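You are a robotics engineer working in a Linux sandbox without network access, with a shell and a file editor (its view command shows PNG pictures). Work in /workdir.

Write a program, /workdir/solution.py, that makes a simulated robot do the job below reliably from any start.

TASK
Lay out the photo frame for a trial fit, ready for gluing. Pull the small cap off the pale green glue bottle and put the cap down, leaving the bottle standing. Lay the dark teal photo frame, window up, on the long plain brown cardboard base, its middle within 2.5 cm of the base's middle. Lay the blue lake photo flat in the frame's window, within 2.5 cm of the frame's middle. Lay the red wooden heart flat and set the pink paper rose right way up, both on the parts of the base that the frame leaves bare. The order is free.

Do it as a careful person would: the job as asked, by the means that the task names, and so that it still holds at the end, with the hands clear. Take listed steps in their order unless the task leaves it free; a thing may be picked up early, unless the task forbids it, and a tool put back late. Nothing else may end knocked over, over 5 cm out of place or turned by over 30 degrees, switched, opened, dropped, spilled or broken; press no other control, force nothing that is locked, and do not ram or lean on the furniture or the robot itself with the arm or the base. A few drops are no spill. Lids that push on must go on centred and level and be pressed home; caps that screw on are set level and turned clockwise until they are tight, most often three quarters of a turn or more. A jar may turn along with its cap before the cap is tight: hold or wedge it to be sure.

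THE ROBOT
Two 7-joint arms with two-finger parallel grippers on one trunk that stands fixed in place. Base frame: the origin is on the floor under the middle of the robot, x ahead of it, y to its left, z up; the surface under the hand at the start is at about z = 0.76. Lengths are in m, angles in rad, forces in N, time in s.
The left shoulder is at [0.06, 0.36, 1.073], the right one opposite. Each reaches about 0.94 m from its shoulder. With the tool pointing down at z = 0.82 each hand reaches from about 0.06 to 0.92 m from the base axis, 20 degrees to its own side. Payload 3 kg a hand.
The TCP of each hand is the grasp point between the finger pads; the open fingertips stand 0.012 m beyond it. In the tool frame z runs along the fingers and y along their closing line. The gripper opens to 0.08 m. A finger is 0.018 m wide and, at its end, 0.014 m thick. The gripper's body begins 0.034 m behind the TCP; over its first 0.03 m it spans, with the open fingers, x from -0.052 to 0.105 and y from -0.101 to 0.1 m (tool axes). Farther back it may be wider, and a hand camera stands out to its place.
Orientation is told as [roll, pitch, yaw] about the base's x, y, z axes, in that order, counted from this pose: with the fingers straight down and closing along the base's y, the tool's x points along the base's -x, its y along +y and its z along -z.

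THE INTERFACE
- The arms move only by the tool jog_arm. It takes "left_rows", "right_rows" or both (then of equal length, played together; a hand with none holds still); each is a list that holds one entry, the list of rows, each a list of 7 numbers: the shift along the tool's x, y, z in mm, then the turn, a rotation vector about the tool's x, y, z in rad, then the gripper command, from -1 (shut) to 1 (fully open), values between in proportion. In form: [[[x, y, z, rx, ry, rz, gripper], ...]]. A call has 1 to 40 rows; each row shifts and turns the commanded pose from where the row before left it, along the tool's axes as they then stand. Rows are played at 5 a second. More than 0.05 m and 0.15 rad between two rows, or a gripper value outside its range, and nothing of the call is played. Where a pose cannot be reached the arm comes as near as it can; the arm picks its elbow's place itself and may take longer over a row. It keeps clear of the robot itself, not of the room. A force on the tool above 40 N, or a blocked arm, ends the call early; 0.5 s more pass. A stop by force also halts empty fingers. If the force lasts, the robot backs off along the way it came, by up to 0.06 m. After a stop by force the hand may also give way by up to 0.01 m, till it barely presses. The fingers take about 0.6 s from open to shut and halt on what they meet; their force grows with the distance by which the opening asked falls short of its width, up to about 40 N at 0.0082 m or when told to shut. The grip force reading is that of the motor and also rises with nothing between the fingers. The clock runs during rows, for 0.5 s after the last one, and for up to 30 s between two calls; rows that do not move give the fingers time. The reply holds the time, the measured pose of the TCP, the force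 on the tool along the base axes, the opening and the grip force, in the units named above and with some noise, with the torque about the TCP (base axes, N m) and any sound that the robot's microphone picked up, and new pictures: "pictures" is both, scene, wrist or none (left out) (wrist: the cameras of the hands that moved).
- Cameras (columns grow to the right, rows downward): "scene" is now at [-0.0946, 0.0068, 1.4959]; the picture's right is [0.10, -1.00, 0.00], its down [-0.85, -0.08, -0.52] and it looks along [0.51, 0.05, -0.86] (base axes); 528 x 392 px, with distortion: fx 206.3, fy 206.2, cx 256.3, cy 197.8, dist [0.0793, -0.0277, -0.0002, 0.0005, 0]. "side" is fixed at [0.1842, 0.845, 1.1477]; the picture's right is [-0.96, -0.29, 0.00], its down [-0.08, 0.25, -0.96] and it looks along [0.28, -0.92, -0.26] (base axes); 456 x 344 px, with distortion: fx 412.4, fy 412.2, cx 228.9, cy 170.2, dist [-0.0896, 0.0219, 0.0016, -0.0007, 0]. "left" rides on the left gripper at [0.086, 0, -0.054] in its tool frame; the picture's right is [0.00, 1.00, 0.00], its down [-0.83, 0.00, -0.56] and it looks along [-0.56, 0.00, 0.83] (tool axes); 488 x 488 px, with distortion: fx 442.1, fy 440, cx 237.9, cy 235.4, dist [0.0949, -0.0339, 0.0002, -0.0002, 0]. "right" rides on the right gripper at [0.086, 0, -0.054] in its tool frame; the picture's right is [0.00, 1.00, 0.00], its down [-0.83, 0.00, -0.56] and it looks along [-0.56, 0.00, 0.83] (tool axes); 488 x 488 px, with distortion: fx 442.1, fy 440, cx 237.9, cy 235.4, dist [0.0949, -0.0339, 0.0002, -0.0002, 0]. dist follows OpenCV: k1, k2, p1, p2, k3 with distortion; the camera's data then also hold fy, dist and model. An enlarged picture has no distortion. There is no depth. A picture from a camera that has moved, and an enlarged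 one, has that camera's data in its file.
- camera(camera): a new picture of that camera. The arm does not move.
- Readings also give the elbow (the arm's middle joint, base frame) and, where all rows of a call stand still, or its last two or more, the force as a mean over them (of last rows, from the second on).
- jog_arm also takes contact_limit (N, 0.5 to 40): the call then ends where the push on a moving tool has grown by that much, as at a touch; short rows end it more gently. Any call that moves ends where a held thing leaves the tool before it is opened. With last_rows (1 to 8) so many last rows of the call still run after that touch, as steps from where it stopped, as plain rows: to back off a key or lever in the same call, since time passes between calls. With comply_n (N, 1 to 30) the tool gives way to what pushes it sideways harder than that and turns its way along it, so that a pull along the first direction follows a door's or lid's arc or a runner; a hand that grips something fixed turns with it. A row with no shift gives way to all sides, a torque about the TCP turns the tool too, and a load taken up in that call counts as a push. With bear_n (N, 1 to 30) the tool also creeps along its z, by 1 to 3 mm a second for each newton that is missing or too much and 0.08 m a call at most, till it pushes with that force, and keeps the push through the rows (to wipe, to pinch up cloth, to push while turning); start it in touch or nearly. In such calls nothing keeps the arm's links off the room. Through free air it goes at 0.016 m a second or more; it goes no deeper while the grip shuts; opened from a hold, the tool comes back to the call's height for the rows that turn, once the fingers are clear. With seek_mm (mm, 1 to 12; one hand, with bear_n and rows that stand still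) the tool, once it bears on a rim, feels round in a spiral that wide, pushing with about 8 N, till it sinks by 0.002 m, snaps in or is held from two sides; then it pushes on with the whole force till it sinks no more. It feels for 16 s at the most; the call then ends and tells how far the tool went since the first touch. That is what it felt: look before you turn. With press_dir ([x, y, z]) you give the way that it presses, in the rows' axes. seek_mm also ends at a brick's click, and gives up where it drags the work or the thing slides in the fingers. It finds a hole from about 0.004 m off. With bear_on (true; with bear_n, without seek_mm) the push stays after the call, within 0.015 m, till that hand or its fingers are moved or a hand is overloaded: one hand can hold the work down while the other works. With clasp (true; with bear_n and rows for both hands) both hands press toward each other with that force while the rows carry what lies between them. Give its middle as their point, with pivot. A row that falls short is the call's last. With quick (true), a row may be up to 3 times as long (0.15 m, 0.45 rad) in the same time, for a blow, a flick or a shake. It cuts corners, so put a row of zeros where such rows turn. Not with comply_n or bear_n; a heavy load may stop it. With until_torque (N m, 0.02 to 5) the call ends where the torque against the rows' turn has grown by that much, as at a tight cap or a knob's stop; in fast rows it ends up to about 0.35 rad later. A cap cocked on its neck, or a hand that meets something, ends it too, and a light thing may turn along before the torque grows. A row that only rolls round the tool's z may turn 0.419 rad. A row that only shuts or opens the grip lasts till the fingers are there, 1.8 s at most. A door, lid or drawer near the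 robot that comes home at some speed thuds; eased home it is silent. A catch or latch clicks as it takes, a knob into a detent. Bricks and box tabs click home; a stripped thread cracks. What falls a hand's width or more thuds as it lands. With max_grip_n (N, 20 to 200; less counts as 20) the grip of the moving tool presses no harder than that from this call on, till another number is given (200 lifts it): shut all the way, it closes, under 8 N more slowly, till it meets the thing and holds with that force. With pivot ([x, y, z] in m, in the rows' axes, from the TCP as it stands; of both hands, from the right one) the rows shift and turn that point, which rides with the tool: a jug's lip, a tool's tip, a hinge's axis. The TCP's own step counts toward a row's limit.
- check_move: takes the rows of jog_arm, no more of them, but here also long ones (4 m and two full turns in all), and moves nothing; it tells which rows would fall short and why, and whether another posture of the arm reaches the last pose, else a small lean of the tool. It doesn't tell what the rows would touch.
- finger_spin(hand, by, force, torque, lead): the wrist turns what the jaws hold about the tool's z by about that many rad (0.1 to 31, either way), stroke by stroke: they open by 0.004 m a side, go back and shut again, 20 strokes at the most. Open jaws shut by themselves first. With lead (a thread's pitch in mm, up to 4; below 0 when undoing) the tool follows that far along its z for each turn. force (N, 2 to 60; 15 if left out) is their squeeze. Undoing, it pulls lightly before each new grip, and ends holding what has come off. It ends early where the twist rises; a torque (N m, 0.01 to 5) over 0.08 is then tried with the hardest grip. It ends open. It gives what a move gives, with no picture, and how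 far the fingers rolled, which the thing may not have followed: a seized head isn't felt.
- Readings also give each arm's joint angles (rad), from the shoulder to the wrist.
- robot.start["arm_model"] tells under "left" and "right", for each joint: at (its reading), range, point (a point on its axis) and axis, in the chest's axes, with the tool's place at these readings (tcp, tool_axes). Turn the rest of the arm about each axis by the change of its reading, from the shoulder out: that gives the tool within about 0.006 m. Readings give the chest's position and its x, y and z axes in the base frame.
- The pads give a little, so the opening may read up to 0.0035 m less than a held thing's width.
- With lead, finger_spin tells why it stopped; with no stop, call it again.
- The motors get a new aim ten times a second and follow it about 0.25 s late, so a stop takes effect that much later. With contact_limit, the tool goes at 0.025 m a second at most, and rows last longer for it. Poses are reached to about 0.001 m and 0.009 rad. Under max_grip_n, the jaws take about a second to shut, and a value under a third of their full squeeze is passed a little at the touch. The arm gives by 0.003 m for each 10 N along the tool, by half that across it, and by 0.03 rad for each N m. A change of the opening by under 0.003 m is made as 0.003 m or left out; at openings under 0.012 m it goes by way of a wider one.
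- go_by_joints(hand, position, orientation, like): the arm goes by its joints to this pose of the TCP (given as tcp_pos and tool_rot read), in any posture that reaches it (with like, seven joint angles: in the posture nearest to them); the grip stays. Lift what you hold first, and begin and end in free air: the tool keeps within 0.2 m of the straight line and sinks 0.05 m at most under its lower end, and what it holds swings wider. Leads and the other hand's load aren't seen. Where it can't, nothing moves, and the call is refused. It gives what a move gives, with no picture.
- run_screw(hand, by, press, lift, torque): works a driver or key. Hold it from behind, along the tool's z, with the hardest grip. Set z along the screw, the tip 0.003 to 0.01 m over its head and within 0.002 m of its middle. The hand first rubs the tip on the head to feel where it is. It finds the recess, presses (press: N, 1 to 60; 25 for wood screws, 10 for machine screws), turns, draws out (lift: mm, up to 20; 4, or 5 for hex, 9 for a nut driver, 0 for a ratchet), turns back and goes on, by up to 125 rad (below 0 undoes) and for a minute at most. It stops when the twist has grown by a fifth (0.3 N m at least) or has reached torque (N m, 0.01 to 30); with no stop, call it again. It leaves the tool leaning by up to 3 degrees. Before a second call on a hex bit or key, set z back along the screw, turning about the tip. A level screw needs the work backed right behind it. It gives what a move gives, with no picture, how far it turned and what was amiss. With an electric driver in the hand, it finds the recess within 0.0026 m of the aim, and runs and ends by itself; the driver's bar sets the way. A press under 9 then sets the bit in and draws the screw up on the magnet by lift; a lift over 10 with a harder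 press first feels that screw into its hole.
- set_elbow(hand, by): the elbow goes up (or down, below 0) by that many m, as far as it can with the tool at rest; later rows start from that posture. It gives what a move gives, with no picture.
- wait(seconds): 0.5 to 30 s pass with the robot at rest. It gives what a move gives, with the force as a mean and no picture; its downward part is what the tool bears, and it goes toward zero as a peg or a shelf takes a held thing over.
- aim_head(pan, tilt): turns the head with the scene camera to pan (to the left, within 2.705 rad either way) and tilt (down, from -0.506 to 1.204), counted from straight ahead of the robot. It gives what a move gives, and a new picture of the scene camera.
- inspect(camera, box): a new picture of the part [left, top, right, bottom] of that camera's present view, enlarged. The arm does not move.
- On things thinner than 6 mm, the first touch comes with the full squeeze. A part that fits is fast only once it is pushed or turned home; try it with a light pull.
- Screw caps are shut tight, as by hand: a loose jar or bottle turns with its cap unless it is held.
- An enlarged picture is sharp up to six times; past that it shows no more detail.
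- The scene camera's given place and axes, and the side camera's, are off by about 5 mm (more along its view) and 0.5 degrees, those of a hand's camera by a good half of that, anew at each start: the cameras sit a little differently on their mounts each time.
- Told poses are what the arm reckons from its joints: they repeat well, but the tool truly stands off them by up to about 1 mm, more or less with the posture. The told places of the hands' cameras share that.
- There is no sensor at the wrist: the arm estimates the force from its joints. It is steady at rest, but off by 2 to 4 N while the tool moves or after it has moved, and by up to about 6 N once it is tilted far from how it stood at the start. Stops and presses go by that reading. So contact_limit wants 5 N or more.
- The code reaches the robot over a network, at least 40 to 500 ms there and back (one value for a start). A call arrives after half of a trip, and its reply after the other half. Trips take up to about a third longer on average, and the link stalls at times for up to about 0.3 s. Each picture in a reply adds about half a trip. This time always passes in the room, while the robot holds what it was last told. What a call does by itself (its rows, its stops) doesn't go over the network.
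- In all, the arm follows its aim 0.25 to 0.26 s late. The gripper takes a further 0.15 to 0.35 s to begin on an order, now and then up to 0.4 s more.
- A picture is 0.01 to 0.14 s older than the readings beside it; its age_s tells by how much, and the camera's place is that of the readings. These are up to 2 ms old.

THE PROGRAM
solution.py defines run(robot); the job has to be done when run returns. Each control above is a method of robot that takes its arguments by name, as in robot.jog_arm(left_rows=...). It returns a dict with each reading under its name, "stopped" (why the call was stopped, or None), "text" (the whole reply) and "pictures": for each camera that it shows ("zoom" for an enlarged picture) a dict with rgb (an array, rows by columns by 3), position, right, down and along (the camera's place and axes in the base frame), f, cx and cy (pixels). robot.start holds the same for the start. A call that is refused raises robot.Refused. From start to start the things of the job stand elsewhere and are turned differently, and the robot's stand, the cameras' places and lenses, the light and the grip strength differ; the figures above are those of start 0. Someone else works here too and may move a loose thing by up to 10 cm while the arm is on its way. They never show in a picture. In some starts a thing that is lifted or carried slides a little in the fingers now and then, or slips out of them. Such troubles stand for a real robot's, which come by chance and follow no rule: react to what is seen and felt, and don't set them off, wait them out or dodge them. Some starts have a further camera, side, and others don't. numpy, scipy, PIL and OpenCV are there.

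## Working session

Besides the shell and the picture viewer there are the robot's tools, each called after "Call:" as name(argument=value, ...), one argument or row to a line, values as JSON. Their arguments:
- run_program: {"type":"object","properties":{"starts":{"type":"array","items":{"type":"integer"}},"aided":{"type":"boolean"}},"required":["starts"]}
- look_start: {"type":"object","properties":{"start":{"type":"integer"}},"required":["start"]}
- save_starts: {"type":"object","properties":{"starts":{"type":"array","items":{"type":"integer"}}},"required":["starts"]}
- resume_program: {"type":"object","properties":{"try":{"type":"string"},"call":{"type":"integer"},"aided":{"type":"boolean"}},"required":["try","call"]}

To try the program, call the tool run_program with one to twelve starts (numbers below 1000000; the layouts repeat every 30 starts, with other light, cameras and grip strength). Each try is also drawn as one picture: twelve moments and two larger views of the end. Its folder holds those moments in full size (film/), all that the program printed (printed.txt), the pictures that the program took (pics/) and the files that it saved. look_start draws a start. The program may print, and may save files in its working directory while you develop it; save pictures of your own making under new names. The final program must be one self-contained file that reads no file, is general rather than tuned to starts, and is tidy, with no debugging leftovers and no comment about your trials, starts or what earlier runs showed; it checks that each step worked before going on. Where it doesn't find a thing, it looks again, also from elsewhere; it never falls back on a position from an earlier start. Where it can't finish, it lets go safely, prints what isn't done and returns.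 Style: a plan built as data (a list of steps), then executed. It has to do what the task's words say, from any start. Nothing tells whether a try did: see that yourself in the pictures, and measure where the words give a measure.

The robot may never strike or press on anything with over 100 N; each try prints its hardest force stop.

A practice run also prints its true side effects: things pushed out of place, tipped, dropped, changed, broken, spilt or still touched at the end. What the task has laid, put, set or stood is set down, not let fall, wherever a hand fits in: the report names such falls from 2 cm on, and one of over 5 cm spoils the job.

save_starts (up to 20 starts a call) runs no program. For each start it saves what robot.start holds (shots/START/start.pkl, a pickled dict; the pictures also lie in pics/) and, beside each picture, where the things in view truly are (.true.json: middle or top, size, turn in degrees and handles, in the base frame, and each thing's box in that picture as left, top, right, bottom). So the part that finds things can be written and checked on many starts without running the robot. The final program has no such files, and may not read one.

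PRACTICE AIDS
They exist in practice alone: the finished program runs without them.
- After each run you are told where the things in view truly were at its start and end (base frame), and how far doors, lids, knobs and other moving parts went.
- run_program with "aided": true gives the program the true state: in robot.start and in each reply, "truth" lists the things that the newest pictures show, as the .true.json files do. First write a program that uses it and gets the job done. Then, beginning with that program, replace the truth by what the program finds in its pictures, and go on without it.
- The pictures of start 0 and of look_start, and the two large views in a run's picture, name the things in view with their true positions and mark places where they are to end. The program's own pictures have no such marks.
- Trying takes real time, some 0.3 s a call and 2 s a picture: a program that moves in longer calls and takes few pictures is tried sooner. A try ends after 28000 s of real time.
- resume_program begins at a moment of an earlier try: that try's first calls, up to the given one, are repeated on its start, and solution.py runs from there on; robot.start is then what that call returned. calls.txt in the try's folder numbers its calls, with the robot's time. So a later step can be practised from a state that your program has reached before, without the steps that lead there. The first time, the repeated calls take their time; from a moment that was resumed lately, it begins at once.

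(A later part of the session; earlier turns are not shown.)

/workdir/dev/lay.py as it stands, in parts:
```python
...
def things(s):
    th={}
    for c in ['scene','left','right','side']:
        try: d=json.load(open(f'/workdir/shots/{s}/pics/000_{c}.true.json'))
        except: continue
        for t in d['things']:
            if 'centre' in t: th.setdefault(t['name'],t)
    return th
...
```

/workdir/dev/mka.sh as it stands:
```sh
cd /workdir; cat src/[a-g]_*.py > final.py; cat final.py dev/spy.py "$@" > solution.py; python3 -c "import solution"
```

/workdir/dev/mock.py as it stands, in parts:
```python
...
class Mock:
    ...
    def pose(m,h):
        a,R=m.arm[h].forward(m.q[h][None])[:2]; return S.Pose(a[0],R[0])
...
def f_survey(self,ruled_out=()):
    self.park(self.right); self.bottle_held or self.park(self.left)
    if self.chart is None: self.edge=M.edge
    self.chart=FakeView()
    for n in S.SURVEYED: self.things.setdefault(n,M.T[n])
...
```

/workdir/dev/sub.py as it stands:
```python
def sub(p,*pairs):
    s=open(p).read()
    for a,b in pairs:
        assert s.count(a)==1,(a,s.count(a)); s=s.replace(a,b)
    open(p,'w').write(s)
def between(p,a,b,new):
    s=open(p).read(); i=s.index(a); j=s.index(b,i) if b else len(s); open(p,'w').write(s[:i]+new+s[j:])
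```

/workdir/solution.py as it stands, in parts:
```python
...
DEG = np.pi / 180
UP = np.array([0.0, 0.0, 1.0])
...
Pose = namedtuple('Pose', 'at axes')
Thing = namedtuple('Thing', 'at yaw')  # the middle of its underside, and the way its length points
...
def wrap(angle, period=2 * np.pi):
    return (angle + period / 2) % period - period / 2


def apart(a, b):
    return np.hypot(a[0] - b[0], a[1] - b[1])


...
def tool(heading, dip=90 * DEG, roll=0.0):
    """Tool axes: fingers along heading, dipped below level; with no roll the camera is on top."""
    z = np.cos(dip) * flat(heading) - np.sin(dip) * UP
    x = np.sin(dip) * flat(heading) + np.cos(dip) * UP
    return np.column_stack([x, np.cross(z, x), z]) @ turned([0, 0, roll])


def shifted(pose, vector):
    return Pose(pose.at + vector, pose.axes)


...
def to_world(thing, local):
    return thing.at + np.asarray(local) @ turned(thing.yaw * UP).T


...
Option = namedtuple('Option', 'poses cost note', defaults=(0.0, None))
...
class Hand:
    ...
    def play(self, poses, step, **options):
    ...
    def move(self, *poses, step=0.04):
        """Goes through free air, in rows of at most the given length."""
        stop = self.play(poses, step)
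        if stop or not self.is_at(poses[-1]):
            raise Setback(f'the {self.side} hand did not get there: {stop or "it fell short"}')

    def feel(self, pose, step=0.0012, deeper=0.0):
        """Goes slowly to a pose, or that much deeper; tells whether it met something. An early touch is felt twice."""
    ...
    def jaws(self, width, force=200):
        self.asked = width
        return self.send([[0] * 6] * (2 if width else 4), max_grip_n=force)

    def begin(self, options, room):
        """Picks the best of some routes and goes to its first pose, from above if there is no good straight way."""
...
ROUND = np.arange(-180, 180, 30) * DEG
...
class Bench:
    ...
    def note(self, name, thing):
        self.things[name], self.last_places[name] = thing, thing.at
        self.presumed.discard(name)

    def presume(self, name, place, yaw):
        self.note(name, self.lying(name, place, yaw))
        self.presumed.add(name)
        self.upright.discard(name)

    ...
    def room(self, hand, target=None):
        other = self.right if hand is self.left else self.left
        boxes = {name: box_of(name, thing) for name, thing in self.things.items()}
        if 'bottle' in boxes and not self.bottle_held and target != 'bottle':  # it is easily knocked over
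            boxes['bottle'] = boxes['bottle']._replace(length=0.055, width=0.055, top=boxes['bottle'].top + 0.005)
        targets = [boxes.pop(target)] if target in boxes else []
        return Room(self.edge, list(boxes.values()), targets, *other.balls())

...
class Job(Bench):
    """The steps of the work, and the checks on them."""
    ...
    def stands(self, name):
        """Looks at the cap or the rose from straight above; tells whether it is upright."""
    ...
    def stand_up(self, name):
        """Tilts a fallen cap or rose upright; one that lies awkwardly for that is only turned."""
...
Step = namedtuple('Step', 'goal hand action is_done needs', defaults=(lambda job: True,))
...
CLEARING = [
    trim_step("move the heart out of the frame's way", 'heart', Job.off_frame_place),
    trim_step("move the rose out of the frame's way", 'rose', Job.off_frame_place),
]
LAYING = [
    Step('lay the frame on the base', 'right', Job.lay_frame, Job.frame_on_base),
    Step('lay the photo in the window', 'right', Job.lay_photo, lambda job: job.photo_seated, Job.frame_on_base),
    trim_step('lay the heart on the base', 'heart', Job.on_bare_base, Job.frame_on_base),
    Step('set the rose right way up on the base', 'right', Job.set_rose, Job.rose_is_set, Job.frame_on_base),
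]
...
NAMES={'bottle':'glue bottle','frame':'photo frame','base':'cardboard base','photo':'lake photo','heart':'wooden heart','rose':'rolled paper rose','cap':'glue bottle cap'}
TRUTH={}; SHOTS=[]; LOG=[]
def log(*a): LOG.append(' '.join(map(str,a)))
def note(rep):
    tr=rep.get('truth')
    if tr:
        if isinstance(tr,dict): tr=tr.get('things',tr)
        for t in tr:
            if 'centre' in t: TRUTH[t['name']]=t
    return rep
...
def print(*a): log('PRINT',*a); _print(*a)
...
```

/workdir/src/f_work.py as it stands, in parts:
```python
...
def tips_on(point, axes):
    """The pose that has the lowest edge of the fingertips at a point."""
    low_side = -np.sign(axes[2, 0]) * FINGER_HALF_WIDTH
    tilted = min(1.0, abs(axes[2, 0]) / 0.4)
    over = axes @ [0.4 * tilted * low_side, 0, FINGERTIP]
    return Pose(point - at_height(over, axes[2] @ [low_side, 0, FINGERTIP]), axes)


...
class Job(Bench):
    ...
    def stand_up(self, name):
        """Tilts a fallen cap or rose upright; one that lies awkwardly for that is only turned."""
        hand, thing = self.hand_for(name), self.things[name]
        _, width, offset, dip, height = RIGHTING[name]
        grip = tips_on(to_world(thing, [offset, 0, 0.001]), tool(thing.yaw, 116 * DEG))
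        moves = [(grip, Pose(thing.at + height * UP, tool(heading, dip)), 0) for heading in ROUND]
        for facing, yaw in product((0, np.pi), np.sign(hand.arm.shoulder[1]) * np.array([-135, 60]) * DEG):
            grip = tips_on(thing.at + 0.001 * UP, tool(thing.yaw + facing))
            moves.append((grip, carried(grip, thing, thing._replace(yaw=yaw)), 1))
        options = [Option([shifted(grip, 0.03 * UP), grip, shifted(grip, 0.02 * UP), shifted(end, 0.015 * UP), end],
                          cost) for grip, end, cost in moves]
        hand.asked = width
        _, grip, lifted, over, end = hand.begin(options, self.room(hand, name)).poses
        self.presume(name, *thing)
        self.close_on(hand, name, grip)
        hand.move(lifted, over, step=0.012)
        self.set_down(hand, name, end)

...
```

```bash
cd /workdir/dev && cat > rosemock.py <<'EOF'
import sys
src=open('/workdir/dev/mock.py').read().split("for s in eval(sys.argv[2]):")[0]
exec(src)
from collections import Counter
for s in eval(sys.argv[2]):
  for where in('table','near','far'):
    out=''
    for yaw in S.ROUND+0.1:
        M=m=Mock(s); b=m.T['base']; m.T['frame']=S.Thing(b.at+[0,0,.01],b.yaw+np.pi/2)
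        ends=sorted([S.to_world(b,[k*0.086,0,.01]) for k in(-1,1)],key=lambda p:S.apart(p,[.06,-.36]))
        p={'table':m.T['rose'].at,'near':ends[0],'far':ends[1]}[where]
        m.T['rose']=S.Thing(p,yaw); S.log=lambda *a:None
        job=S.Job(m); m.n=0; f_survey(job); job.free_space=None
        r=''
        with contextlib.redirect_stdout(io.StringIO()):
          for k in range(3):
            try:
                job.stands('rose'); job.note('rose',m.T['rose']); job.stand_up('rose')
            except S.Setback as e: r+='X' if 'clear way' in str(e) else 'E'; break
            if job.right.pose.axes[2,2]>-0.7: r+='o'; break
            r+='t'
        out+=f'{r:4}'
    print(s,where,np.round(p[:2],2),out,flush=True)
EOF
(OMP_NUM_THREADS=1 timeout 550 python3 rosemock.py ../solution.py "range(0,30,4)" > /tmp/a.txt 2>&1 & OMP_NUM_THREADS=1 timeout 550 python3 rosemock.py ../solution.py "range(1,30,4)" > /tmp/b.txt 2>&1; wait); cat /tmp/a.txt /tmp/b.txt
```

```text
0 table [ 0.34 -0.34] to  to  to  o   o   o   o   o   o   o   to  o   
0 near [ 0.46 -0.19] o   o   o   o   o   o   o   o   o   o   o   o   
0 far [ 0.63 -0.18] o   o   o   o   o   o   o   o   o   o   o   o   
4 table [ 0.52 -0.3 ] o   o   o   o   o   o   o   o   o   o   o   o   
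4 near [ 0.63 -0.11] o   o   o   o   o   o   o   o   o   o   o   o   
4 far [ 0.73 -0.25] o   o   o   o   o   o   o   o   o   o   o   o   
8 table [ 0.5  -0.31] o   o   o   o   o   o   o   to  to  o   o   o   
8 near [ 0.49 -0.16] o   o   o   o   o   o   o   o   o   o   o   o   
8 far [ 0.66 -0.19] o   o   o   o   o   o   o   o   o   o   o   o   
12 table [ 0.41 -0.38] o   o   o   o   o   o   o   o   o   o   o   ttt 
12 near [ 0.63 -0.35] o   o   o   o   o   o   o   o   o   o   o   o   
12 far [ 0.63 -0.18] o   o   o   o   o   o   o   o   o   o   o   o   
16 table [ 0.52 -0.37] o   o   o   o   o   o   o   o   to  o   o   o   
16 near [ 0.63 -0.3 ] o   o   o   o   o   o   o   o   o   o   o   o   
16 far [ 0.63 -0.13] o   o   o   o   o   o   o   o   o   o   o   o   
20 table [ 0.5  -0.26] to  o   o   o   o   o   o   to  o   o   o   o   
20 near [ 0.68 -0.25] o   o   o   o   o   o   o   o   o   o   o   o   
20 far [ 0.68 -0.08] o   o   o   o   o   o   o   o   o   to  o   o   
24 table [ 0.38 -0.28] o   o   o   o   o   o   o   o   o   o   o   o   
24 near [ 0.52 -0.22] o   o   o   o   o   o   o   o   o   to  o   o   
24 far [ 0.69 -0.21] o   o   o   o   o   o   o   o   o   o   o   o   
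28 table [ 0.54 -0.33] o   o   o   o   o   o   o   o   to  o   o   o   
28 near [ 0.63 -0.25] o   o   o   o   o   o   o   o   o   o   o   o   
28 far [ 0.63 -0.08] o   o   o   o   o   o   o   o   o   o   o   o   
1 table [ 0.41 -0.36] o   o   o   o   o   o   to  to  to  o   to  to  
1 near [ 0.5  -0.38] o   o   o   o   o   o   o   o   o   o   o   o   
1 far [ 0.51 -0.21] to  o   o   o   o   o   o   o   o   o   o   o   
5 table [ 0.54 -0.29] o   o   o   o   o   o   o   o   o   o   o   o   
5 near [ 0.63 -0.26] o   o   o   o   o   o   o   o   o   o   o   o   
5 far [ 0.79 -0.21] o   o   o   o   o   to  to  to  to  to  to  o   
9 table [ 0.52 -0.38] o   o   o   o   o   o   o   o   to  o   o   o   
9 near [ 0.63 -0.3 ] o   o   o   o   o   o   o   o   o   o   o   o   
9 far [ 0.63 -0.13] o   o   o   o   o   o   o   o   o   o   o   o   
13 table [ 0.46 -0.35] o   o   o   o   o   o   o   to  to  o   o   o   
13 near [ 0.47 -0.17] o   o   o   o   o   o   o   o   o   o   o   o   
13 far [ 0.63 -0.23] o   o   o   o   o   o   o   o   o   o   o   o   
17 table [ 0.48 -0.32] to  o   o   o   o   o   o   o   o   o   o   o   
17 near [ 0.6  -0.22] o   o   o   o   o   o   o   o   o   o   o   o   
17 far [ 0.77 -0.18] o   o   o   o   o   to  ttt ttt ttt ttt ttt o   
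21 table [ 0.5  -0.28] to  o   o   o   o   o   o   o   o   o   o   o   
21 near [ 0.62 -0.16] o   o   o   o   o   o   o   o   o   o   o   o   
21 far [ 0.78 -0.2 ] o   o   o   to  tto tto to  to  to  o   o   o   
25 table [ 0.42 -0.3 ] o   o   o   o   o   o   o   to  o   o   o   o   
25 near [ 0.58 -0.3 ] o   o   o   o   o   o   o   o   o   o   o   o   
25 far [ 0.58 -0.13] o   o   o   o   o   o   o   o   o   o   o   o   
29 table [ 0.42 -0.33] to  o   o   o   o   o   o   o   o   o   o   to  
29 near [ 0.48 -0.2 ] ttt o   o   o   o   o   o   o   o   ttt o   o   
29 far [ 0.48 -0.03] o   o   o   o   o   o   o   o   o   o   o   o   
```

```bash
cd /workdir && cat > /tmp/ed.py <<'EOF'
import sys; sys.path.insert(0,'/workdir/dev')
from sub import *
sub('/workdir/src/f_work.py',
("""        for facing, yaw in product((0, np.pi), np.sign(hand.arm.shoulder[1]) * np.array([-135, 60]) * DEG):
""","""        handy = np.sign(hand.arm.shoulder[1]) * np.array([-135, 60]) * DEG
        for facing, yaw in product((0, np.pi), handy[np.abs(wrap(handy - thing.yaw)) > 30 * DEG]):
"""))
EOF
python3 /tmp/ed.py && sh dev/mka.sh && cd dev && (OMP_NUM_THREADS=1 timeout 550 python3 rosemock.py ../solution.py "[12,2,3,6,7,10,11,14]" > /tmp/a.txt 2>&1 & OMP_NUM_THREADS=1 timeout 550 python3 rosemock.py ../solution.py "[17,29,15,18,19,22,23,26,27]" > /tmp/b.txt 2>&1; wait); cat /tmp/a.txt /tmp/b.txt | grep -E "tt|X|E"
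cat > /workdir/dev/exp_rose2.py <<'EOF'

# ======== development only: overturns the rose, on the table and on the base, then has it set right
def rose_tilt(): return TRUTH['rolled paper rose']['tilt']
def overturn(job):
    hand=job.right; rng=np.random.default_rng(job.robot.n+int(1e5*job.edge))
    for k in range(4):
        job.stands('rose'); t=job.things['rose']
        if rose_tilt()>100: break
        opts=[]
        for way,w2 in product(ROUND,ROUND):
            grip=tips_on(t.at+0.001*UP,tool(way,116*DEG)); end=Pose(t.at+0.058*UP,tool(w2,12*DEG))
            opts.append(Option([shifted(grip,0.03*UP),grip,shifted(grip,0.03*UP),shifted(end,0.015*UP),end],rng.uniform(0,0.5)))
        opts=[opts[i] for i in rng.choice(len(opts),50,replace=False)]
        hand.asked=0.045; _,grip,lifted,over,end=hand.begin(opts,job.room(hand,'rose')).poses
        hand.feel(grip,step=0.003); hand.jaws(0,20)
        hand.play([lifted,over],0.012); hand.play([end],0.006); hand.jaws(0.045); hand.move(shifted(hand.pose,0.05*UP),step=0.015)
    job.presume('rose',t.at,0); log('OVERTURNED',job.robot.n,rose_tilt(),t.at)
_stands=Job.stands
def stands(self,name):
    r=_stands(self,name); log('STANDS',self.robot.n,name,r,'tilt',TRUTH[NAMES[name]]['tilt'],np.round(self.things[name].at,3),round(self.things[name].yaw/DEG)); return r
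Job.stands=stands
_close=Job.close_on
def close_on(self,hand,name,grip):
    try: _close(self,hand,name,grip)
    finally: log('GRIP',name,hand.opening)
Job.close_on=close_on
TOPPLE=Step('overturn','right',overturn,lambda job:'rose' not in job.upright)
LOOK=Step('look','right',lambda job:job.stands('rose'),lambda job:'rose' in job.upright)
PLAN=PLAN[:2]+CLEARING+LAYING[:1]+[LOOK]+3*[TOPPLE,LAYING[3],LAYING[3]]
EOF
sh /workdir/dev/mka.sh dev/exp_rose2.py
```

```text
7 far [ 0.77 -0.18] ttt ttt o   ttt o   ttt ttt ttt ttt ttt X   o   
17 far [ 0.77 -0.18] o   o   o   o   o   to  tto tto tto tto X   o   
29 near [ 0.48 -0.2 ] tto o   o   o   o   o   o   o   o   tto o   o   
18 far [ 0.68 -0.18] o   o   o   o   o   o   o   o   o   to  X   o   
23 near [ 0.48 -0.2 ] tto o   o   o   o   o   o   o   o   tto o   o   
```

Call:
run_program(
  starts=[5,13,20,47],
  aided=true,
)

```text
start 5: the program ran to its end; ended at 597 s after 307 calls; force stops 0; side effects: rose tipped; rolled paper rose was let fall 4 cm into its place; picture: runs/029_start5/film.png
truly, at the start (base frame, m): glue bottle middle [0.687, 0.16, 0.824], turned 105.0 degrees; photo frame middle [0.513, -0.051, 0.765], turned -90.0 degrees; cardboard base top [0.71, -0.234, 0.77], turned -75.0 degrees; lake photo middle [0.8, -0.06, 0.761], its own corners [[0.748, -0.034, 0.76], [0.756, -0.098, 0.76], [0.852, -0.086, 0.76], [0.844, -0.022, 0.76]], 100% lying open; wooden heart middle [0.831, -0.379, 0.762], turned -63.0 degrees; cardboard base middle [0.708, -0.234, 0.765], turned -71.0 degrees; rolled paper rose middle [0.538, -0.293, 0.766], turned 153.0 degrees; glue bottle cap middle [0.687, 0.16, 0.88], turned 105.0 degrees; cardboard dress cut-out middle [0.855, 0.235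, 0.762], turned -85.0 degrees
truly, at the end (base frame, m): glue bottle middle [0.687, 0.16, 0.824], turned 105.0 degrees; photo frame middle [0.713, -0.231, 0.775], turned -167.0 degrees; cardboard base top [0.714, -0.233, 0.77], turned -75.0 degrees; lake photo middle [0.8, -0.06, 0.761], its own corners [[0.748, -0.034, 0.76], [0.756, -0.098, 0.76], [0.852, -0.086, 0.76], [0.844, -0.022, 0.76]], 100% lying open; wooden heart middle [0.831, -0.379, 0.762], turned -63.0 degrees; cardboard base middle [0.712, -0.233, 0.765], turned -71.0 degrees; rolled paper rose middle [0.631, -0.256, 0.777], turned -33.0 degrees; masking tape roll middle [0.98, -0.25, 0.769], turned -90.0 degrees; glue bottle cap middle [0.687, 0.16, 0.88], turned 105.0 degrees; green paper sheet middle [0.85, -0.568, 0.762], its own corners [[0.741, -0.423, 0.761], [0.749, -0.718, 0.77], [0.959, -0.711, 0.774], [0.951, -0.417, 0.761]], 100% lying open
ose right way up on the base: the fingers came down on something at the rose.
Trying to set the rose right way up on the base: the fingers came down on something at the rose.
Trying to set the rose right way up on the base: the fingers came down on something at the rose.
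Trying to set the rose right way up on the base: the fingers came down on something at the rose.
Trying to set the rose right way up on the base: the fingers came down on something at the rose.
Trying to set the rose right way up on the base: the fingers came down on something at the rose.
Trying to set the rose right way up on the base: the fingers came down on something at the rose.
Trying to set the rose right way up on the base: the fingers came down on something at the rose.
Trying to set the rose right way up on the base: the fingers came down on something at the rose.
Trying to set the rose right way up on the base: the fingers came down on something at the rose.
Trying to set the rose right way up on the base: the fingers came down on something at the rose.
Trying to set the rose right way up on the base: the fingers came down on something at the rose.
Trying to set the rose right way up on the base: the fingers came down on something at the rose.
Trying to set the rose right way up on the base: the fingers came down on something at the rose.
Trying to set the rose right way up on the base: the fingers came down on something at the rose.
Trying to set the rose right way up on the base: the fingers came down on something at the rose.
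Trying to set the rose right way up on the base: the fingers came down on something at the rose.
Trying to set the rose right way up on the base: the fingers came down on something at the rose.
Trying to set the rose right way up on the base: the fingers came down on something at the rose.
Trying to set the rose right way up on the base: the fingers came down on something at the rose.
Trying to set the rose right way up on the base: the fingers came down on something at the rose.
Trying to set the rose right way up on the base: the fingers came down on something at the rose.
Trying to set the rose right way up on the base: the fingers came down on something at the rose.
Trying to set the rose right way up on the base: the fingers came down on something at the rose.
Not done: pull the cap off and put it down; lay the photo in the window; lay the heart on the base; set the rose right way up on the base; take the right hand clear; see that the cap stands.

start 13: the program ran to its end; ended at 2320 s after 1930 calls; force stops 0; side effects: rose tipped; rolled paper rose was let fall 2 cm into its place; picture: runs/029_start13/film.png
truly, at the start (base frame, m): glue bottle middle [0.581, 0.216, 0.824], turned 5.0 degrees; photo frame middle [0.397, 0.036, 0.765], turned -90.0 degrees; cardboard base top [0.549, -0.201, 0.77], turned 67.0 degrees; lake photo middle [0.65, -0.01, 0.761], its own corners [[0.598, 0.016, 0.76], [0.606, -0.048, 0.76], [0.702, -0.036, 0.76], [0.694, 0.028, 0.76]], 100% lying open; wooden heart middle [0.747, -0.222, 0.762], turned -51.0 degrees; cardboard base middle [0.551, -0.202, 0.765], turned 71.0 degrees; rolled paper rose middle [0.462, -0.346, 0.766], turned 151.0 degrees; glue bottle cap middle [0.581, 0.216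, 0.88], turned 5.0 degrees; cardboard dress cut-out middle [0.705, 0.285, 0.762], turned -85.0 degrees; cardboard strut middle [0.75, 0.36, 0.762], turned -102.0 degrees; poppies photo middle [0.625, 0.51, 0.762], its own corners [[0.582, 0.549, 0.76], [0.572, 0.486, 0.76], [0.668, 0.471, 0.76], [0.678, 0.534, 0.76]], 100% lying open; marked backing board middle [0.76, 0.485, 0.762], turned -4.0 degrees; glue brush middle [0.866, 0.393, 0.765], turned -86.0 degrees; glue pot lid middle [0.965, 0.25, 0.807], turned -90.0 degrees; masking tape roll middle [0.83, -0.2, 0.769], turned -90.0 degrees; paint brush middle [0.904, 0.423, 0.765], turned -93.0 degrees
truly, at the end (base frame, m): glue bottle middle [0.581, 0.216, 0.824], turned 5.0 degrees; photo frame middle [0.553, -0.2, 0.775], turned -27.0 degrees; cardboard base top [0.554, -0.194, 0.77], turned 65.0 degrees; lake photo middle [0.65, -0.01, 0.761], its own corners [[0.598, 0.016, 0.76], [0.606, -0.048, 0.76], [0.702, -0.036, 0.76], [0.694, 0.028, 0.76]], 100% lying open; wooden heart middle [0.747, -0.222, 0.762], turned -51.0 degrees; cardboard base middle [0.556, -0.195, 0.765], turned 69.0 degrees; rolled paper rose middle [0.474, -0.274, 0.767], turned -99.0 degrees; glue bottle cap middle [0.581, 0.216, 0.88], turned 5.0 degrees; masking tape roll middle [0.83, -0.2, 0.769], turned -90.0 degrees; green paper sheet middle [0.7, -0.518, 0.762], its own corners [[0.591, -0.373, 0.761], [0.599, -0.668, 0.77], [0.809, -0.661, 0.774], [0.801, -0.367, 0.761]], 100% lying open; poppies photo middle [0.625, 0.51, 0.762], its own corners [[0.582, 0.549, 0.76], [0.572, 0.486, 0.76], [0.668, 0.471, 0.76], [0.678, 0.534, 0.76]], 100% lying open
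t the rose right way up on the base: there was no good view of the rose.
Trying to overturn: there was no good view of the rose.
Trying to set the rose right way up on the base: the fingers came down on something at the rose.
Trying to set the rose right way up on the base: there was no good view of the rose.
Trying to set the rose right way up on the base: there was no good view of the rose.
Trying to set the rose right way up on the base: there was no good view of the rose.
Trying to set the rose right way up on the base: there was no good view of the rose.
Trying to set the rose right way up on the base: there was no good view of the rose.
Trying to set the rose right way up on the base: there was no good view of the rose.
Trying to set the rose right way up on the base: there was no good view of the rose.
Trying to set the rose right way up on the base: the fingers came down on something at the rose.
Trying to set the rose right way up on the base: there was no good view of the rose.
Trying to set the rose right way up on the base: there was no good view of the rose.
Trying to set the rose right way up on the base: there was no good view of the rose.
Trying to overturn: there was no good view of the rose.
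Trying to set the rose right way up on the base: the fingers came down on something at the rose.
Trying to set the rose right way up on the base: there was no good view of the rose.
Trying to set the rose right way up on the base: there was no good view of the rose.
Trying to set the rose right way up on the base: there was no good view of the rose.
Trying to set the rose right way up on the base: there was no good view of the rose.
Trying to set the rose right way up on the base: there was no good view of the rose.
Trying to set the rose right way up on the base: there was no good view of the rose.
Trying to set the rose right way up on the base: there was no good view of the rose.
Trying to set the rose right way up on the base: the fingers came down on something at the rose.
Trying to set the rose right way up on the base: there was no good view of the rose.
Trying to set the rose right way up on the base: there was no good view of the rose.
Trying to set the rose right way up on the base: there was no good view of the rose.
Not done: pull the cap off and put it down; lay the photo in the window; lay the heart on the base; set the rose right way up on the base; take the right hand clear; stand the bottle back in its place; see that the cap stands.

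start 20: the program ran to its end; ended at 313 s after 150 calls; force stops 0; side effects: rolled paper rose was let fall 4 cm into its place; picture: runs/029_start20/film.png
truly, at the start (base frame, m): glue bottle middle [0.875, 0.112, 0.824], turned -31.0 degrees; photo frame middle [0.545, 0.135, 0.765], turned -90.0 degrees; cardboard base top [0.68, -0.16, 0.77], turned -4.0 degrees; lake photo middle [0.8, -0.01, 0.761], its own corners [[0.748, 0.016, 0.76], [0.756, -0.048, 0.76], [0.852, -0.036, 0.76], [0.844, 0.028, 0.76]], 100% lying open; wooden heart middle [0.815, -0.246, 0.762], turned 73.0 degrees; cardboard base middle [0.679, -0.162, 0.765], turned 0.0 degrees; rolled paper rose middle [0.498, -0.261, 0.766], turned -146.0 degrees; glue bottle cap middle [0.875, 0.112, 0.88], turned -31.0 degrees; cardboard dress cut-out middle [0.855, 0.285, 0.762], turned -85.0 degrees; poppies photo middle [0.775, 0.51, 0.762], its own corners [[0.732, 0.549, 0.76], [0.722, 0.486, 0.76], [0.818, 0.471, 0.76], [0.828, 0.534, 0.76]], 100% lying open
truly, at the end (base frame, m): glue bottle middle [0.875, 0.112, 0.824], turned -31.0 degrees; photo frame middle [0.681, -0.156, 0.775], turned -95.0 degrees; cardboard base top [0.681, -0.159, 0.77], turned -4.0 degrees; lake photo middle [0.8, -0.01, 0.761], its own corners [[0.748, 0.016, 0.76], [0.756, -0.048, 0.76], [0.852, -0.036, 0.76], [0.844, 0.028, 0.76]], 100% lying open; wooden heart middle [0.815, -0.246, 0.762], turned 73.0 degrees; cardboard base middle [0.681, -0.161, 0.765], turned 0.0 degrees; rolled paper rose middle [0.673, -0.242, 0.776], turned 103.0 degrees; masking tape roll middle [0.98, -0.2, 0.769], turned -90.0 degrees; green paper sheet middle [0.85, -0.518, 0.762], its own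 corners [[0.741, -0.373, 0.761], [0.749, -0.668, 0.77], [0.959, -0.661, 0.774], [0.951, -0.367, 0.761]], 100% lying open; glue bottle cap middle [0.875, 0.112, 0.88], turned -31.0 degrees
Not done: pull the cap off and put it down; lay the photo in the window; lay the heart on the base; take the right hand clear; see that the cap stands.

start 47: the program ran to its end; ended at 230 s after 122 calls; force stops 0; side effects: rolled paper rose was let fall 4 cm into its place; picture: runs/029_start47/film.png
truly, at the start (base frame, m): glue bottle middle [0.915, 0.103, 0.824], turned 27.0 degrees; photo frame middle [0.598, 0.041, 0.765], turned -90.0 degrees; cardboard base top [0.681, -0.199, 0.77], turned 101.0 degrees; lake photo middle [0.75, -0.06, 0.761], its own corners [[0.698, -0.034, 0.76], [0.706, -0.098, 0.76], [0.802, -0.086, 0.76], [0.794, -0.023, 0.76]], 100% lying open; wooden heart middle [0.804, -0.368, 0.762], turned 80.0 degrees; cardboard base middle [0.683, -0.199, 0.765], turned 105.0 degrees; rolled paper rose middle [0.477, -0.321, 0.766], turned -156.0 degrees
truly, at the end (base frame, m): glue bottle middle [0.915, 0.103, 0.824], turned 27.0 degrees; photo frame middle [0.683, -0.198, 0.775], turned -171.0 degrees; cardboard base top [0.681, -0.199, 0.77], turned 101.0 degrees; lake photo middle [0.75, -0.06, 0.761], its own corners [[0.698, -0.034, 0.76], [0.706, -0.098, 0.76], [0.802, -0.086, 0.76], [0.794, -0.023, 0.76]], 100% lying open; wooden heart middle [0.804, -0.368, 0.762], turned 80.0 degrees; cardboard base middle [0.683, -0.199, 0.765], turned 105.0 degrees; rolled paper rose middle [0.586, -0.23, 0.776], turned 105.0 degrees; masking tape roll middle [0.93, -0.25, 0.769], turned -90.0 degrees; green paper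 sheet middle [0.8, -0.568, 0.762], its own corners [[0.691, -0.423, 0.761], [0.699, -0.718, 0.77], [0.909, -0.712, 0.774], [0.901, -0.417, 0.761]], 100% lying open
Not done: pull the cap off and put it down; lay the photo in the window; lay the heart on the base; take the right hand clear; see that the cap stands.
```

```bash
cd /workdir && for r in 5 13 20 47; do echo == $r; grep -E "STANDS|GRIP|OVERT|PRINT|STEP" runs/029_start$r/log.txt | head -42 | cut -c1-150; done
```

```text
== 5
STEP look over the table 0
STEP true the cameras 7
STEP lay the frame on the base 14
STEP look 27
STANDS 29 rose True tilt 0 [ 0.539 -0.292  0.76 ] 0
STEP overturn 29
STANDS 31 rose True tilt 0 [ 0.539 -0.292  0.76 ] 0
STANDS 41 rose False tilt 144 [ 0.552 -0.294  0.76 ] 140
OVERTURNED 41 144 [ 0.55217716 -0.29439721  0.76      ]
STEP set the rose right way up on the base 41
STANDS 43 rose False tilt 144 [ 0.552 -0.294  0.76 ] 140
GRIP rose 0.0234
STANDS 55 rose True tilt 0 [ 0.552 -0.286  0.76 ] 0
GRIP rose 0.0226
STANDS 70 rose True tilt 0 [ 0.625 -0.251  0.77 ] 0
STEP overturn 70
STANDS 72 rose True tilt 0 [ 0.624 -0.251  0.77 ] 0
STANDS 84 rose False tilt 144 [ 0.628 -0.259  0.77 ] 130
OVERTURNED 84 144 [ 0.62811754 -0.25878506  0.77      ]
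STEP set the rose right way up on the base 84
STANDS 86 rose False tilt 144 [ 0.628 -0.259  0.77 ] 120
GRIP rose 0.0427
PRINT Trying to set the rose right way up on the base: the fingers came down on something at the rose.
STANDS 95 rose False tilt 144 [ 0.628 -0.259  0.77 ] 120
GRIP rose 0.0425
PRINT Trying to set the rose right way up on the base: the fingers came down on something at the rose.
STANDS 104 rose False tilt 144 [ 0.628 -0.259  0.77 ] 120
GRIP rose 0.0426
PRINT Trying to set the rose right way up on the base: the fingers came down on something at the rose.
STANDS 113 rose False tilt 144 [ 0.629 -0.258  0.77 ] 130
GRIP rose 0.0426
PRINT Trying to set the rose right way up on the base: the fingers came down on something at the rose.
STANDS 122 rose False tilt 144 [ 0.629 -0.259  0.77 ] 120
GRIP rose 0.0426
PRINT Trying to set the rose right way up on the base: the fingers came down on something at the rose.
STANDS 131 rose False tilt 144 [ 0.628 -0.258  0.77 ] 120
GRIP rose 0.0427
PRINT Trying to set the rose right way up on the base: the fingers came down on something at the rose.
STEP set the rose right way up on the base 138
STANDS 140 rose False tilt 144 [ 0.629 -0.259  0.77 ] 120
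GRIP rose 0.0427
PRINT Trying to set the rose right way up on the base: the fingers came down on something at the rose.
== 13
STEP look over the table 0
STEP true the cameras 7
STEP lay the frame on the base 14
STEP look 27
STANDS 29 rose True tilt 0 [ 0.463 -0.345  0.76 ] 0
STEP overturn 29
STANDS 31 rose True tilt 0 [ 0.463 -0.345  0.76 ] 0
STANDS 41 rose False tilt 144 [ 0.458 -0.334  0.76 ] 310
OVERTURNED 41 144 [ 0.45765291 -0.33419806  0.76      ]
STEP set the rose right way up on the base 41
STANDS 43 rose False tilt 144 [ 0.458 -0.334  0.76 ] 310
GRIP rose 0.0225
STANDS 55 rose True tilt 0 [ 0.465 -0.331  0.76 ] 0
GRIP rose 0.0225
PRINT Trying to set the rose right way up on the base: the right hand did not get there: stopped in row 8 (right hand): the held thing left the tool; 
STANDS 110 rose True tilt 144 [ 0.475 -0.271  0.76 ] 0
GRIP rose 0.0428
PRINT Trying to set the rose right way up on the base: the fingers came down on something at the rose.
PRINT Trying to set the rose right way up on the base: there was no good view of the rose.
PRINT Trying to set the rose right way up on the base: there was no good view of the rose.
PRINT Trying to set the rose right way up on the base: there was no good view of the rose.
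STEP set the rose right way up on the base 291
PRINT Trying to set the rose right way up on the base: there was no good view of the rose.
STANDS 380 rose True tilt 144 [ 0.475 -0.271  0.76 ] 0
GRIP rose 0.0428
PRINT Trying to set the rose right way up on the base: the fingers came down on something at the rose.
PRINT Trying to set the rose right way up on the base: there was no good view of the rose.
PRINT Trying to set the rose right way up on the base: there was no good view of the rose.
PRINT Trying to set the rose right way up on the base: there was no good view of the rose.
PRINT Trying to set the rose right way up on the base: there was no good view of the rose.
STEP overturn 606
PRINT Trying to overturn: there was no good view of the rose.
STANDS 679 rose True tilt 144 [ 0.472 -0.275  0.76 ] 0
OVERTURNED 679 144 [ 0.4719752  -0.27493266  0.76      ]
STEP set the rose right way up on the base 679
STANDS 681 rose True tilt 144 [ 0.474 -0.272  0.76 ] 0
GRIP rose 0.0428
PRINT Trying to set the rose right way up on the base: the fingers came down on something at the rose.
PRINT Trying to set the rose right way up on the base: there was no good view of the rose.
PRINT Trying to set the rose right way up on the base: there was no good view of the rose.
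PRINT Trying to set the rose right way up on the base: there was no good view of the rose.
PRINT Trying to set the rose right way up on the base: there was no good view of the rose.
== 20
STEP look over the table 0
STEP true the cameras 7
STEP lay the frame on the base 14
STEP look 27
STANDS 29 rose True tilt 0 [ 0.497 -0.26   0.76 ] 0
STEP overturn 29
STANDS 31 rose True tilt 0 [ 0.497 -0.26   0.76 ] 0
STANDS 41 rose False tilt 144 [ 0.491 -0.254  0.76 ] 280
OVERTURNED 41 144 [ 0.49072916 -0.25351342  0.76      ]
STEP set the rose right way up on the base 41
STANDS 43 rose False tilt 144 [ 0.491 -0.253  0.76 ] 280
GRIP rose 0.0232
STANDS 55 rose True tilt 0 [ 0.497 -0.255  0.76 ] 0
GRIP rose 0.0224
STANDS 70 rose True tilt 0 [ 0.669 -0.241  0.77 ] 0
STEP overturn 70
STANDS 72 rose True tilt 0 [ 0.668 -0.241  0.77 ] 0
STANDS 82 rose False tilt 144 [ 0.67  -0.251  0.77 ] 90
OVERTURNED 82 144 [ 0.67007082 -0.25083776  0.77      ]
STEP set the rose right way up on the base 82
STANDS 84 rose False tilt 144 [ 0.67  -0.251  0.77 ] 90
GRIP rose 0.0236
STANDS 96 rose True tilt 0 [ 0.666 -0.255  0.77 ] 0
STEP overturn 96
STANDS 98 rose True tilt 0 [ 0.666 -0.255  0.77 ] 0
STANDS 108 rose False tilt 144 [ 0.664 -0.265  0.77 ] 80
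OVERTURNED 108 144 [ 0.66444403 -0.26528389  0.77      ]
STEP set the rose right way up on the base 108
STANDS 110 rose False tilt 144 [ 0.664 -0.266  0.77 ] 80
GRIP rose 0.0236
STANDS 122 rose False tilt 144 [ 0.662 -0.263  0.77 ] 150
GRIP rose 0.0232
STANDS 135 rose True tilt 0 [ 0.656 -0.268  0.77 ] 0
GRIP rose 0.0232
STANDS 150 rose True tilt 0 [ 0.67  -0.239  0.77 ] 0
PRINT Not done: pull the cap off and put it down; lay the photo in the window; lay the heart on the base; take the right hand clear; see that the cap 
== 47
STEP look over the table 0
STEP true the cameras 7
STEP lay the frame on the base 14
STEP look 27
STANDS 29 rose True tilt 0 [ 0.476 -0.322  0.76 ] 0
STEP overturn 29
STANDS 31 rose True tilt 0 [ 0.476 -0.322  0.76 ] 0
STANDS 41 rose False tilt 144 [ 0.479 -0.329  0.76 ] 100
OVERTURNED 41 144 [ 0.47864415 -0.32867057  0.76      ]
STEP set the rose right way up on the base 41
STANDS 43 rose False tilt 144 [ 0.479 -0.329  0.76 ] 100
GRIP rose 0.0232
STANDS 55 rose True tilt 0 [ 0.488 -0.329  0.76 ] 0
GRIP rose 0.0233
STANDS 70 rose True tilt 0 [ 0.596 -0.215  0.77 ] 0
STEP overturn 70
STANDS 72 rose True tilt 0 [ 0.596 -0.215  0.77 ] 0
STANDS 82 rose False tilt 144 [ 0.59  -0.222  0.77 ] 100
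OVERTURNED 82 144 [ 0.58975199 -0.22249408  0.77      ]
STEP set the rose right way up on the base 82
STANDS 84 rose False tilt 144 [ 0.59  -0.222  0.77 ] 100
GRIP rose 0.0231
STANDS 96 rose True tilt 0 [ 0.59  -0.229  0.77 ] 0
STEP overturn 96
STANDS 98 rose True tilt 0 [ 0.59  -0.229  0.77 ] 0
STANDS 108 rose False tilt 144 [ 0.585 -0.221  0.77 ] 250
OVERTURNED 108 144 [ 0.58514751 -0.22145507  0.77      ]
STEP set the rose right way up on the base 108
STANDS 110 rose False tilt 144 [ 0.585 -0.221  0.77 ] 250
GRIP rose 0.0233
STANDS 122 rose True tilt 0 [ 0.586 -0.229  0.77 ] 0
PRINT Not done: pull the cap off and put it down; lay the photo in the window; lay the heart on the base; take the right hand clear; see that the cap 
```

```bash
cd /workdir && sed -n '/STANDS 55/,/STANDS 110/p' runs/029_start13/log.txt | cut -c1-170 | head -90; cat dev/crop.py dev/shots.py mont.py
```

```text
STANDS 55 rose True tilt 0 [ 0.465 -0.331  0.76 ] 0
  56 t=113.4 jog r n=6 p=[0.4512, -0.323, 0.8605] F=[1.8, -0.4, -0.3] op=0.0795 
 see 57 rose 0.77 [ 0.463  -0.3309  0.76  ] 0.0 err [-0.   1.1  0. ] 0.0 
  58 t=115.2 jog r n=5 p=[0.4624, -0.3317, 0.798] F=[0.6, -0.4, -0.2] op=0.0425 
  59 t=116.0 jog r n=1 p=[0.4629, -0.3304, 0.7887] F=[1.2, -0.4, 0.1] op=0.0425 
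  60 t=120.5 jog r n=24 p=[0.4633, -0.3305, 0.7722] F=[0.9, -1.2, 0.6] op=0.0425 stopped in row 20 (right hand): the force on the tool changed by as much as was asked; th
  61 t=121.3 jog r n=1 p=[0.4633, -0.3305, 0.7722] F=[1.0, -0.9, 0.7] op=0.0425 
  62 t=123.7 jog r n=4 p=[0.4632, -0.3304, 0.773] F=[0.9, -1.0, 0.1] op=0.0225 
GRIP rose 0.0225
  63 t=125.8 jog r n=15 p=[0.4667, -0.2691, 0.8027] F=[0.7, 0.3, -0.9] op=0.0083 stopped in row 8 (right hand): the held thing left the tool; the commanded pose is now th
PRINT Trying to set the rose right way up on the base: the right hand did not get there: stopped in row 8 (right hand): the held thing left the tool; the commanded pose i
  64 t=127.2 jog r n=4 p=[0.4664, -0.2686, 0.8028] F=[0.7, 0.5, -0.4] op=0.0 
  65 t=128.5 jog r n=2 p=[0.4664, -0.2686, 0.8028] F=[0.7, 0.5, -0.5] op=0.02 
  66 t=131.5 jog r n=12 p=[0.4665, -0.2698, 0.9698] F=[0.8, -0.1, -1.7] op=0.02 
  67 t=133.9 jog r n=9 p=[0.4669, -0.3092, 0.8531] F=[0.5, -2.6, -2.7] op=0.0798 
 see 68 rose 0.37 NONE 
  69 t=134.9 jog r n=1 p=[0.4662, -0.3097, 0.8529] F=[1.3, -2.5, -2.5] op=0.0798 
 see 70 rose 0.34 NONE 
  71 t=138.1 jog r n=12 p=[0.4214, -0.45, 1.1503] F=[1.0, 0.4, -0.3] op=0.0798 
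 survey rose 0.80 [ 0.4788 -0.2737  0.76  ] 0.0 err [4.8 0.3 7. ] 0.0
 survey bottle 0.30 NONE
  77 t=143.0 jog r n=12 p=[0.4786, -0.2331, 0.8529] F=[2.6, 0.9, 1.9] op=0.0798 
 see 78 rose 0.39 NONE 
  79 t=144.0 jog r n=1 p=[0.4786, -0.2331, 0.8541] F=[2.7, 0.5, 2.0] op=0.0798 
 see 80 rose 0.41 NONE 
  81 t=147.2 jog r n=12 p=[0.4207, -0.4489, 1.1511] F=[1.2, -0.8, -1.1] op=0.0798 
 survey rose 0.00 NONE
 survey bottle 0.32 NONE
  87 t=152.8 jog r n=12 p=[0.5517, -0.0319, 1.0054] F=[1.9, -0.9, -0.1] op=0.0798 
 see 88 rose 0.00 NONE 
  89 t=155.9 jog r n=8 p=[0.6131, -0.1977, 1.0076] F=[0.6, -0.8, -0.8] op=0.0798 
 see 90 rose 0.21 NONE 
  91 t=160.6 jog r n=19 p=[0.4197, -0.4166, 1.0078] F=[1.6, -1.2, -0.4] op=0.0798 
 see 92 rose 0.58 [ 0.4752 -0.2725  0.76  ] 0.0 err [1.2 1.5 7. ] 0.0 
  93 t=163.0 jog r n=7 p=[0.4755, -0.2324, 0.8533] F=[2.1, 1.4, 2.6] op=0.0798 
 see 94 rose 0.34 NONE 
  95 t=164.1 jog r n=1 p=[0.4758, -0.2324, 0.8532] F=[2.3, 1.6, 2.6] op=0.0798 
 see 96 rose 0.44 NONE 
  97 t=167.2 jog r n=12 p=[0.4193, -0.4512, 1.1485] F=[2.4, 0.5, -1.0] op=0.0798 
 survey rose 0.00 NONE
 survey bottle 0.30 NONE
  103 t=172.8 jog r n=12 p=[0.5529, -0.0312, 1.0082] F=[1.3, -1.0, 0.3] op=0.0798 
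 see 104 rose 0.00 NONE 
  105 t=175.9 jog r n=8 p=[0.6123, -0.1973, 1.0078] F=[0.6, 0.5, 0.1] op=0.0798 
 see 106 rose 0.19 NONE 
  107 t=180.7 jog r n=19 p=[0.4189, -0.4165, 1.0079] F=[1.6, -1.0, -0.2] op=0.0798 
 see 108 rose 0.57 [ 0.4757 -0.2722  0.76  ] 0.0 err [1.7 1.8 7. ] 0.0 
  109 t=182.7 jog r n=6 p=[0.4556, -0.2379, 0.8526] F=[3.8, 0.6, 1.7] op=0.0798 
 see 110 rose 0.81 [ 0.4746 -0.2706  0.76  ] 0.0 err [0.6 3.4 7. ] 0.0 
STANDS 110 rose True tilt 144 [ 0.475 -0.271  0.76 ] 0
import sys,numpy as np,cv2,importlib.util,shots
sys.path.insert(0,'/workdir'); from mont import mont
spec=importlib.util.spec_from_file_location('S','/workdir/final.py'); S=importlib.util.module_from_spec(spec); spec.loader.exec_module(S)
ims=[]
for run in sys.argv[2:]:
    for s in shots.load(run):
        if s['tag']==sys.argv[1] and s['cam']=='right':
            im=s['pic']['rgb'][165:305,168:308].copy(); cv2.putText(im,f"{run[9:]} {s['call']}",(5,24),0,0.6,(255,255,0),2); ims.append(im)
mont(ims,11,'/tmp/m.png',1.0)
import sys,pickle,cv2,numpy as np
sys.path.insert(0,'/workdir')
from mont import mont
def load(run):
    S=pickle.load(open(f'/workdir/runs/{run}/shots.pkl','rb'))
    for s in S: s['pic']['rgb']=cv2.imdecode(s['png'],1); s['run']=run
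    return S
def lab(s):
    im=s['pic']['rgb'].copy(); cv2.putText(im,f"{s['run'][:3]}/{s['run'][9:]} {s['call']} {s['tag']}",(5,24),0,0.8,(255,255,0),2); return im
if __name__=='__main__':
    ims=[]
    for a in sys.argv[3:]:
        run,*sel=a.split(':'); 
        for s in load(run):
            if not sel or s['tag'] in sel or str(s['call']) in sel or s['cam'] in sel: ims.append(lab(s))
    mont(ims,int(sys.argv[1]),'/tmp/m.png',float(sys.argv[2]))
import pickle,sys,cv2,numpy as np
def mont(ims,cols,out,scale=1):
    h=max(i.shape[0] for i in ims); w=max(i.shape[1] for i in ims)
    rows=(len(ims)+cols-1)//cols
    M=np.zeros((rows*h,cols*w,3),np.uint8)
    for k,i in enumerate(ims):
        M[k//cols*h:k//cols*h+i.shape[0],k%cols*w:k%cols*w+i.shape[1]]=i
    if scale!=1: M=cv2.resize(M,None,fx=scale,fy=scale,interpolation=cv2.INTER_CUBIC if scale>1 else cv2.INTER_AREA)
    cv2.imwrite(out,M[:,:,::-1])
if __name__=='__main__':
    cam=sys.argv[1]; ss=[int(a) for a in sys.argv[2:]]
    ims=[]
    for s in ss:
        im=pickle.load(open(f'shots/{s}/start.pkl','rb'))['pictures'][cam]['rgb'].copy()
        cv2.putText(im,str(s),(5,20),0,0.7,(255,255,0),2); ims.append(im)
    mont(ims,3,f'/tmp/m_{cam}.png')
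```

```bash
cd /workdir/dev && python3 shots.py 3 1.0 029_start13:55:68:78:92:110:380
```

```text
(no output)
```

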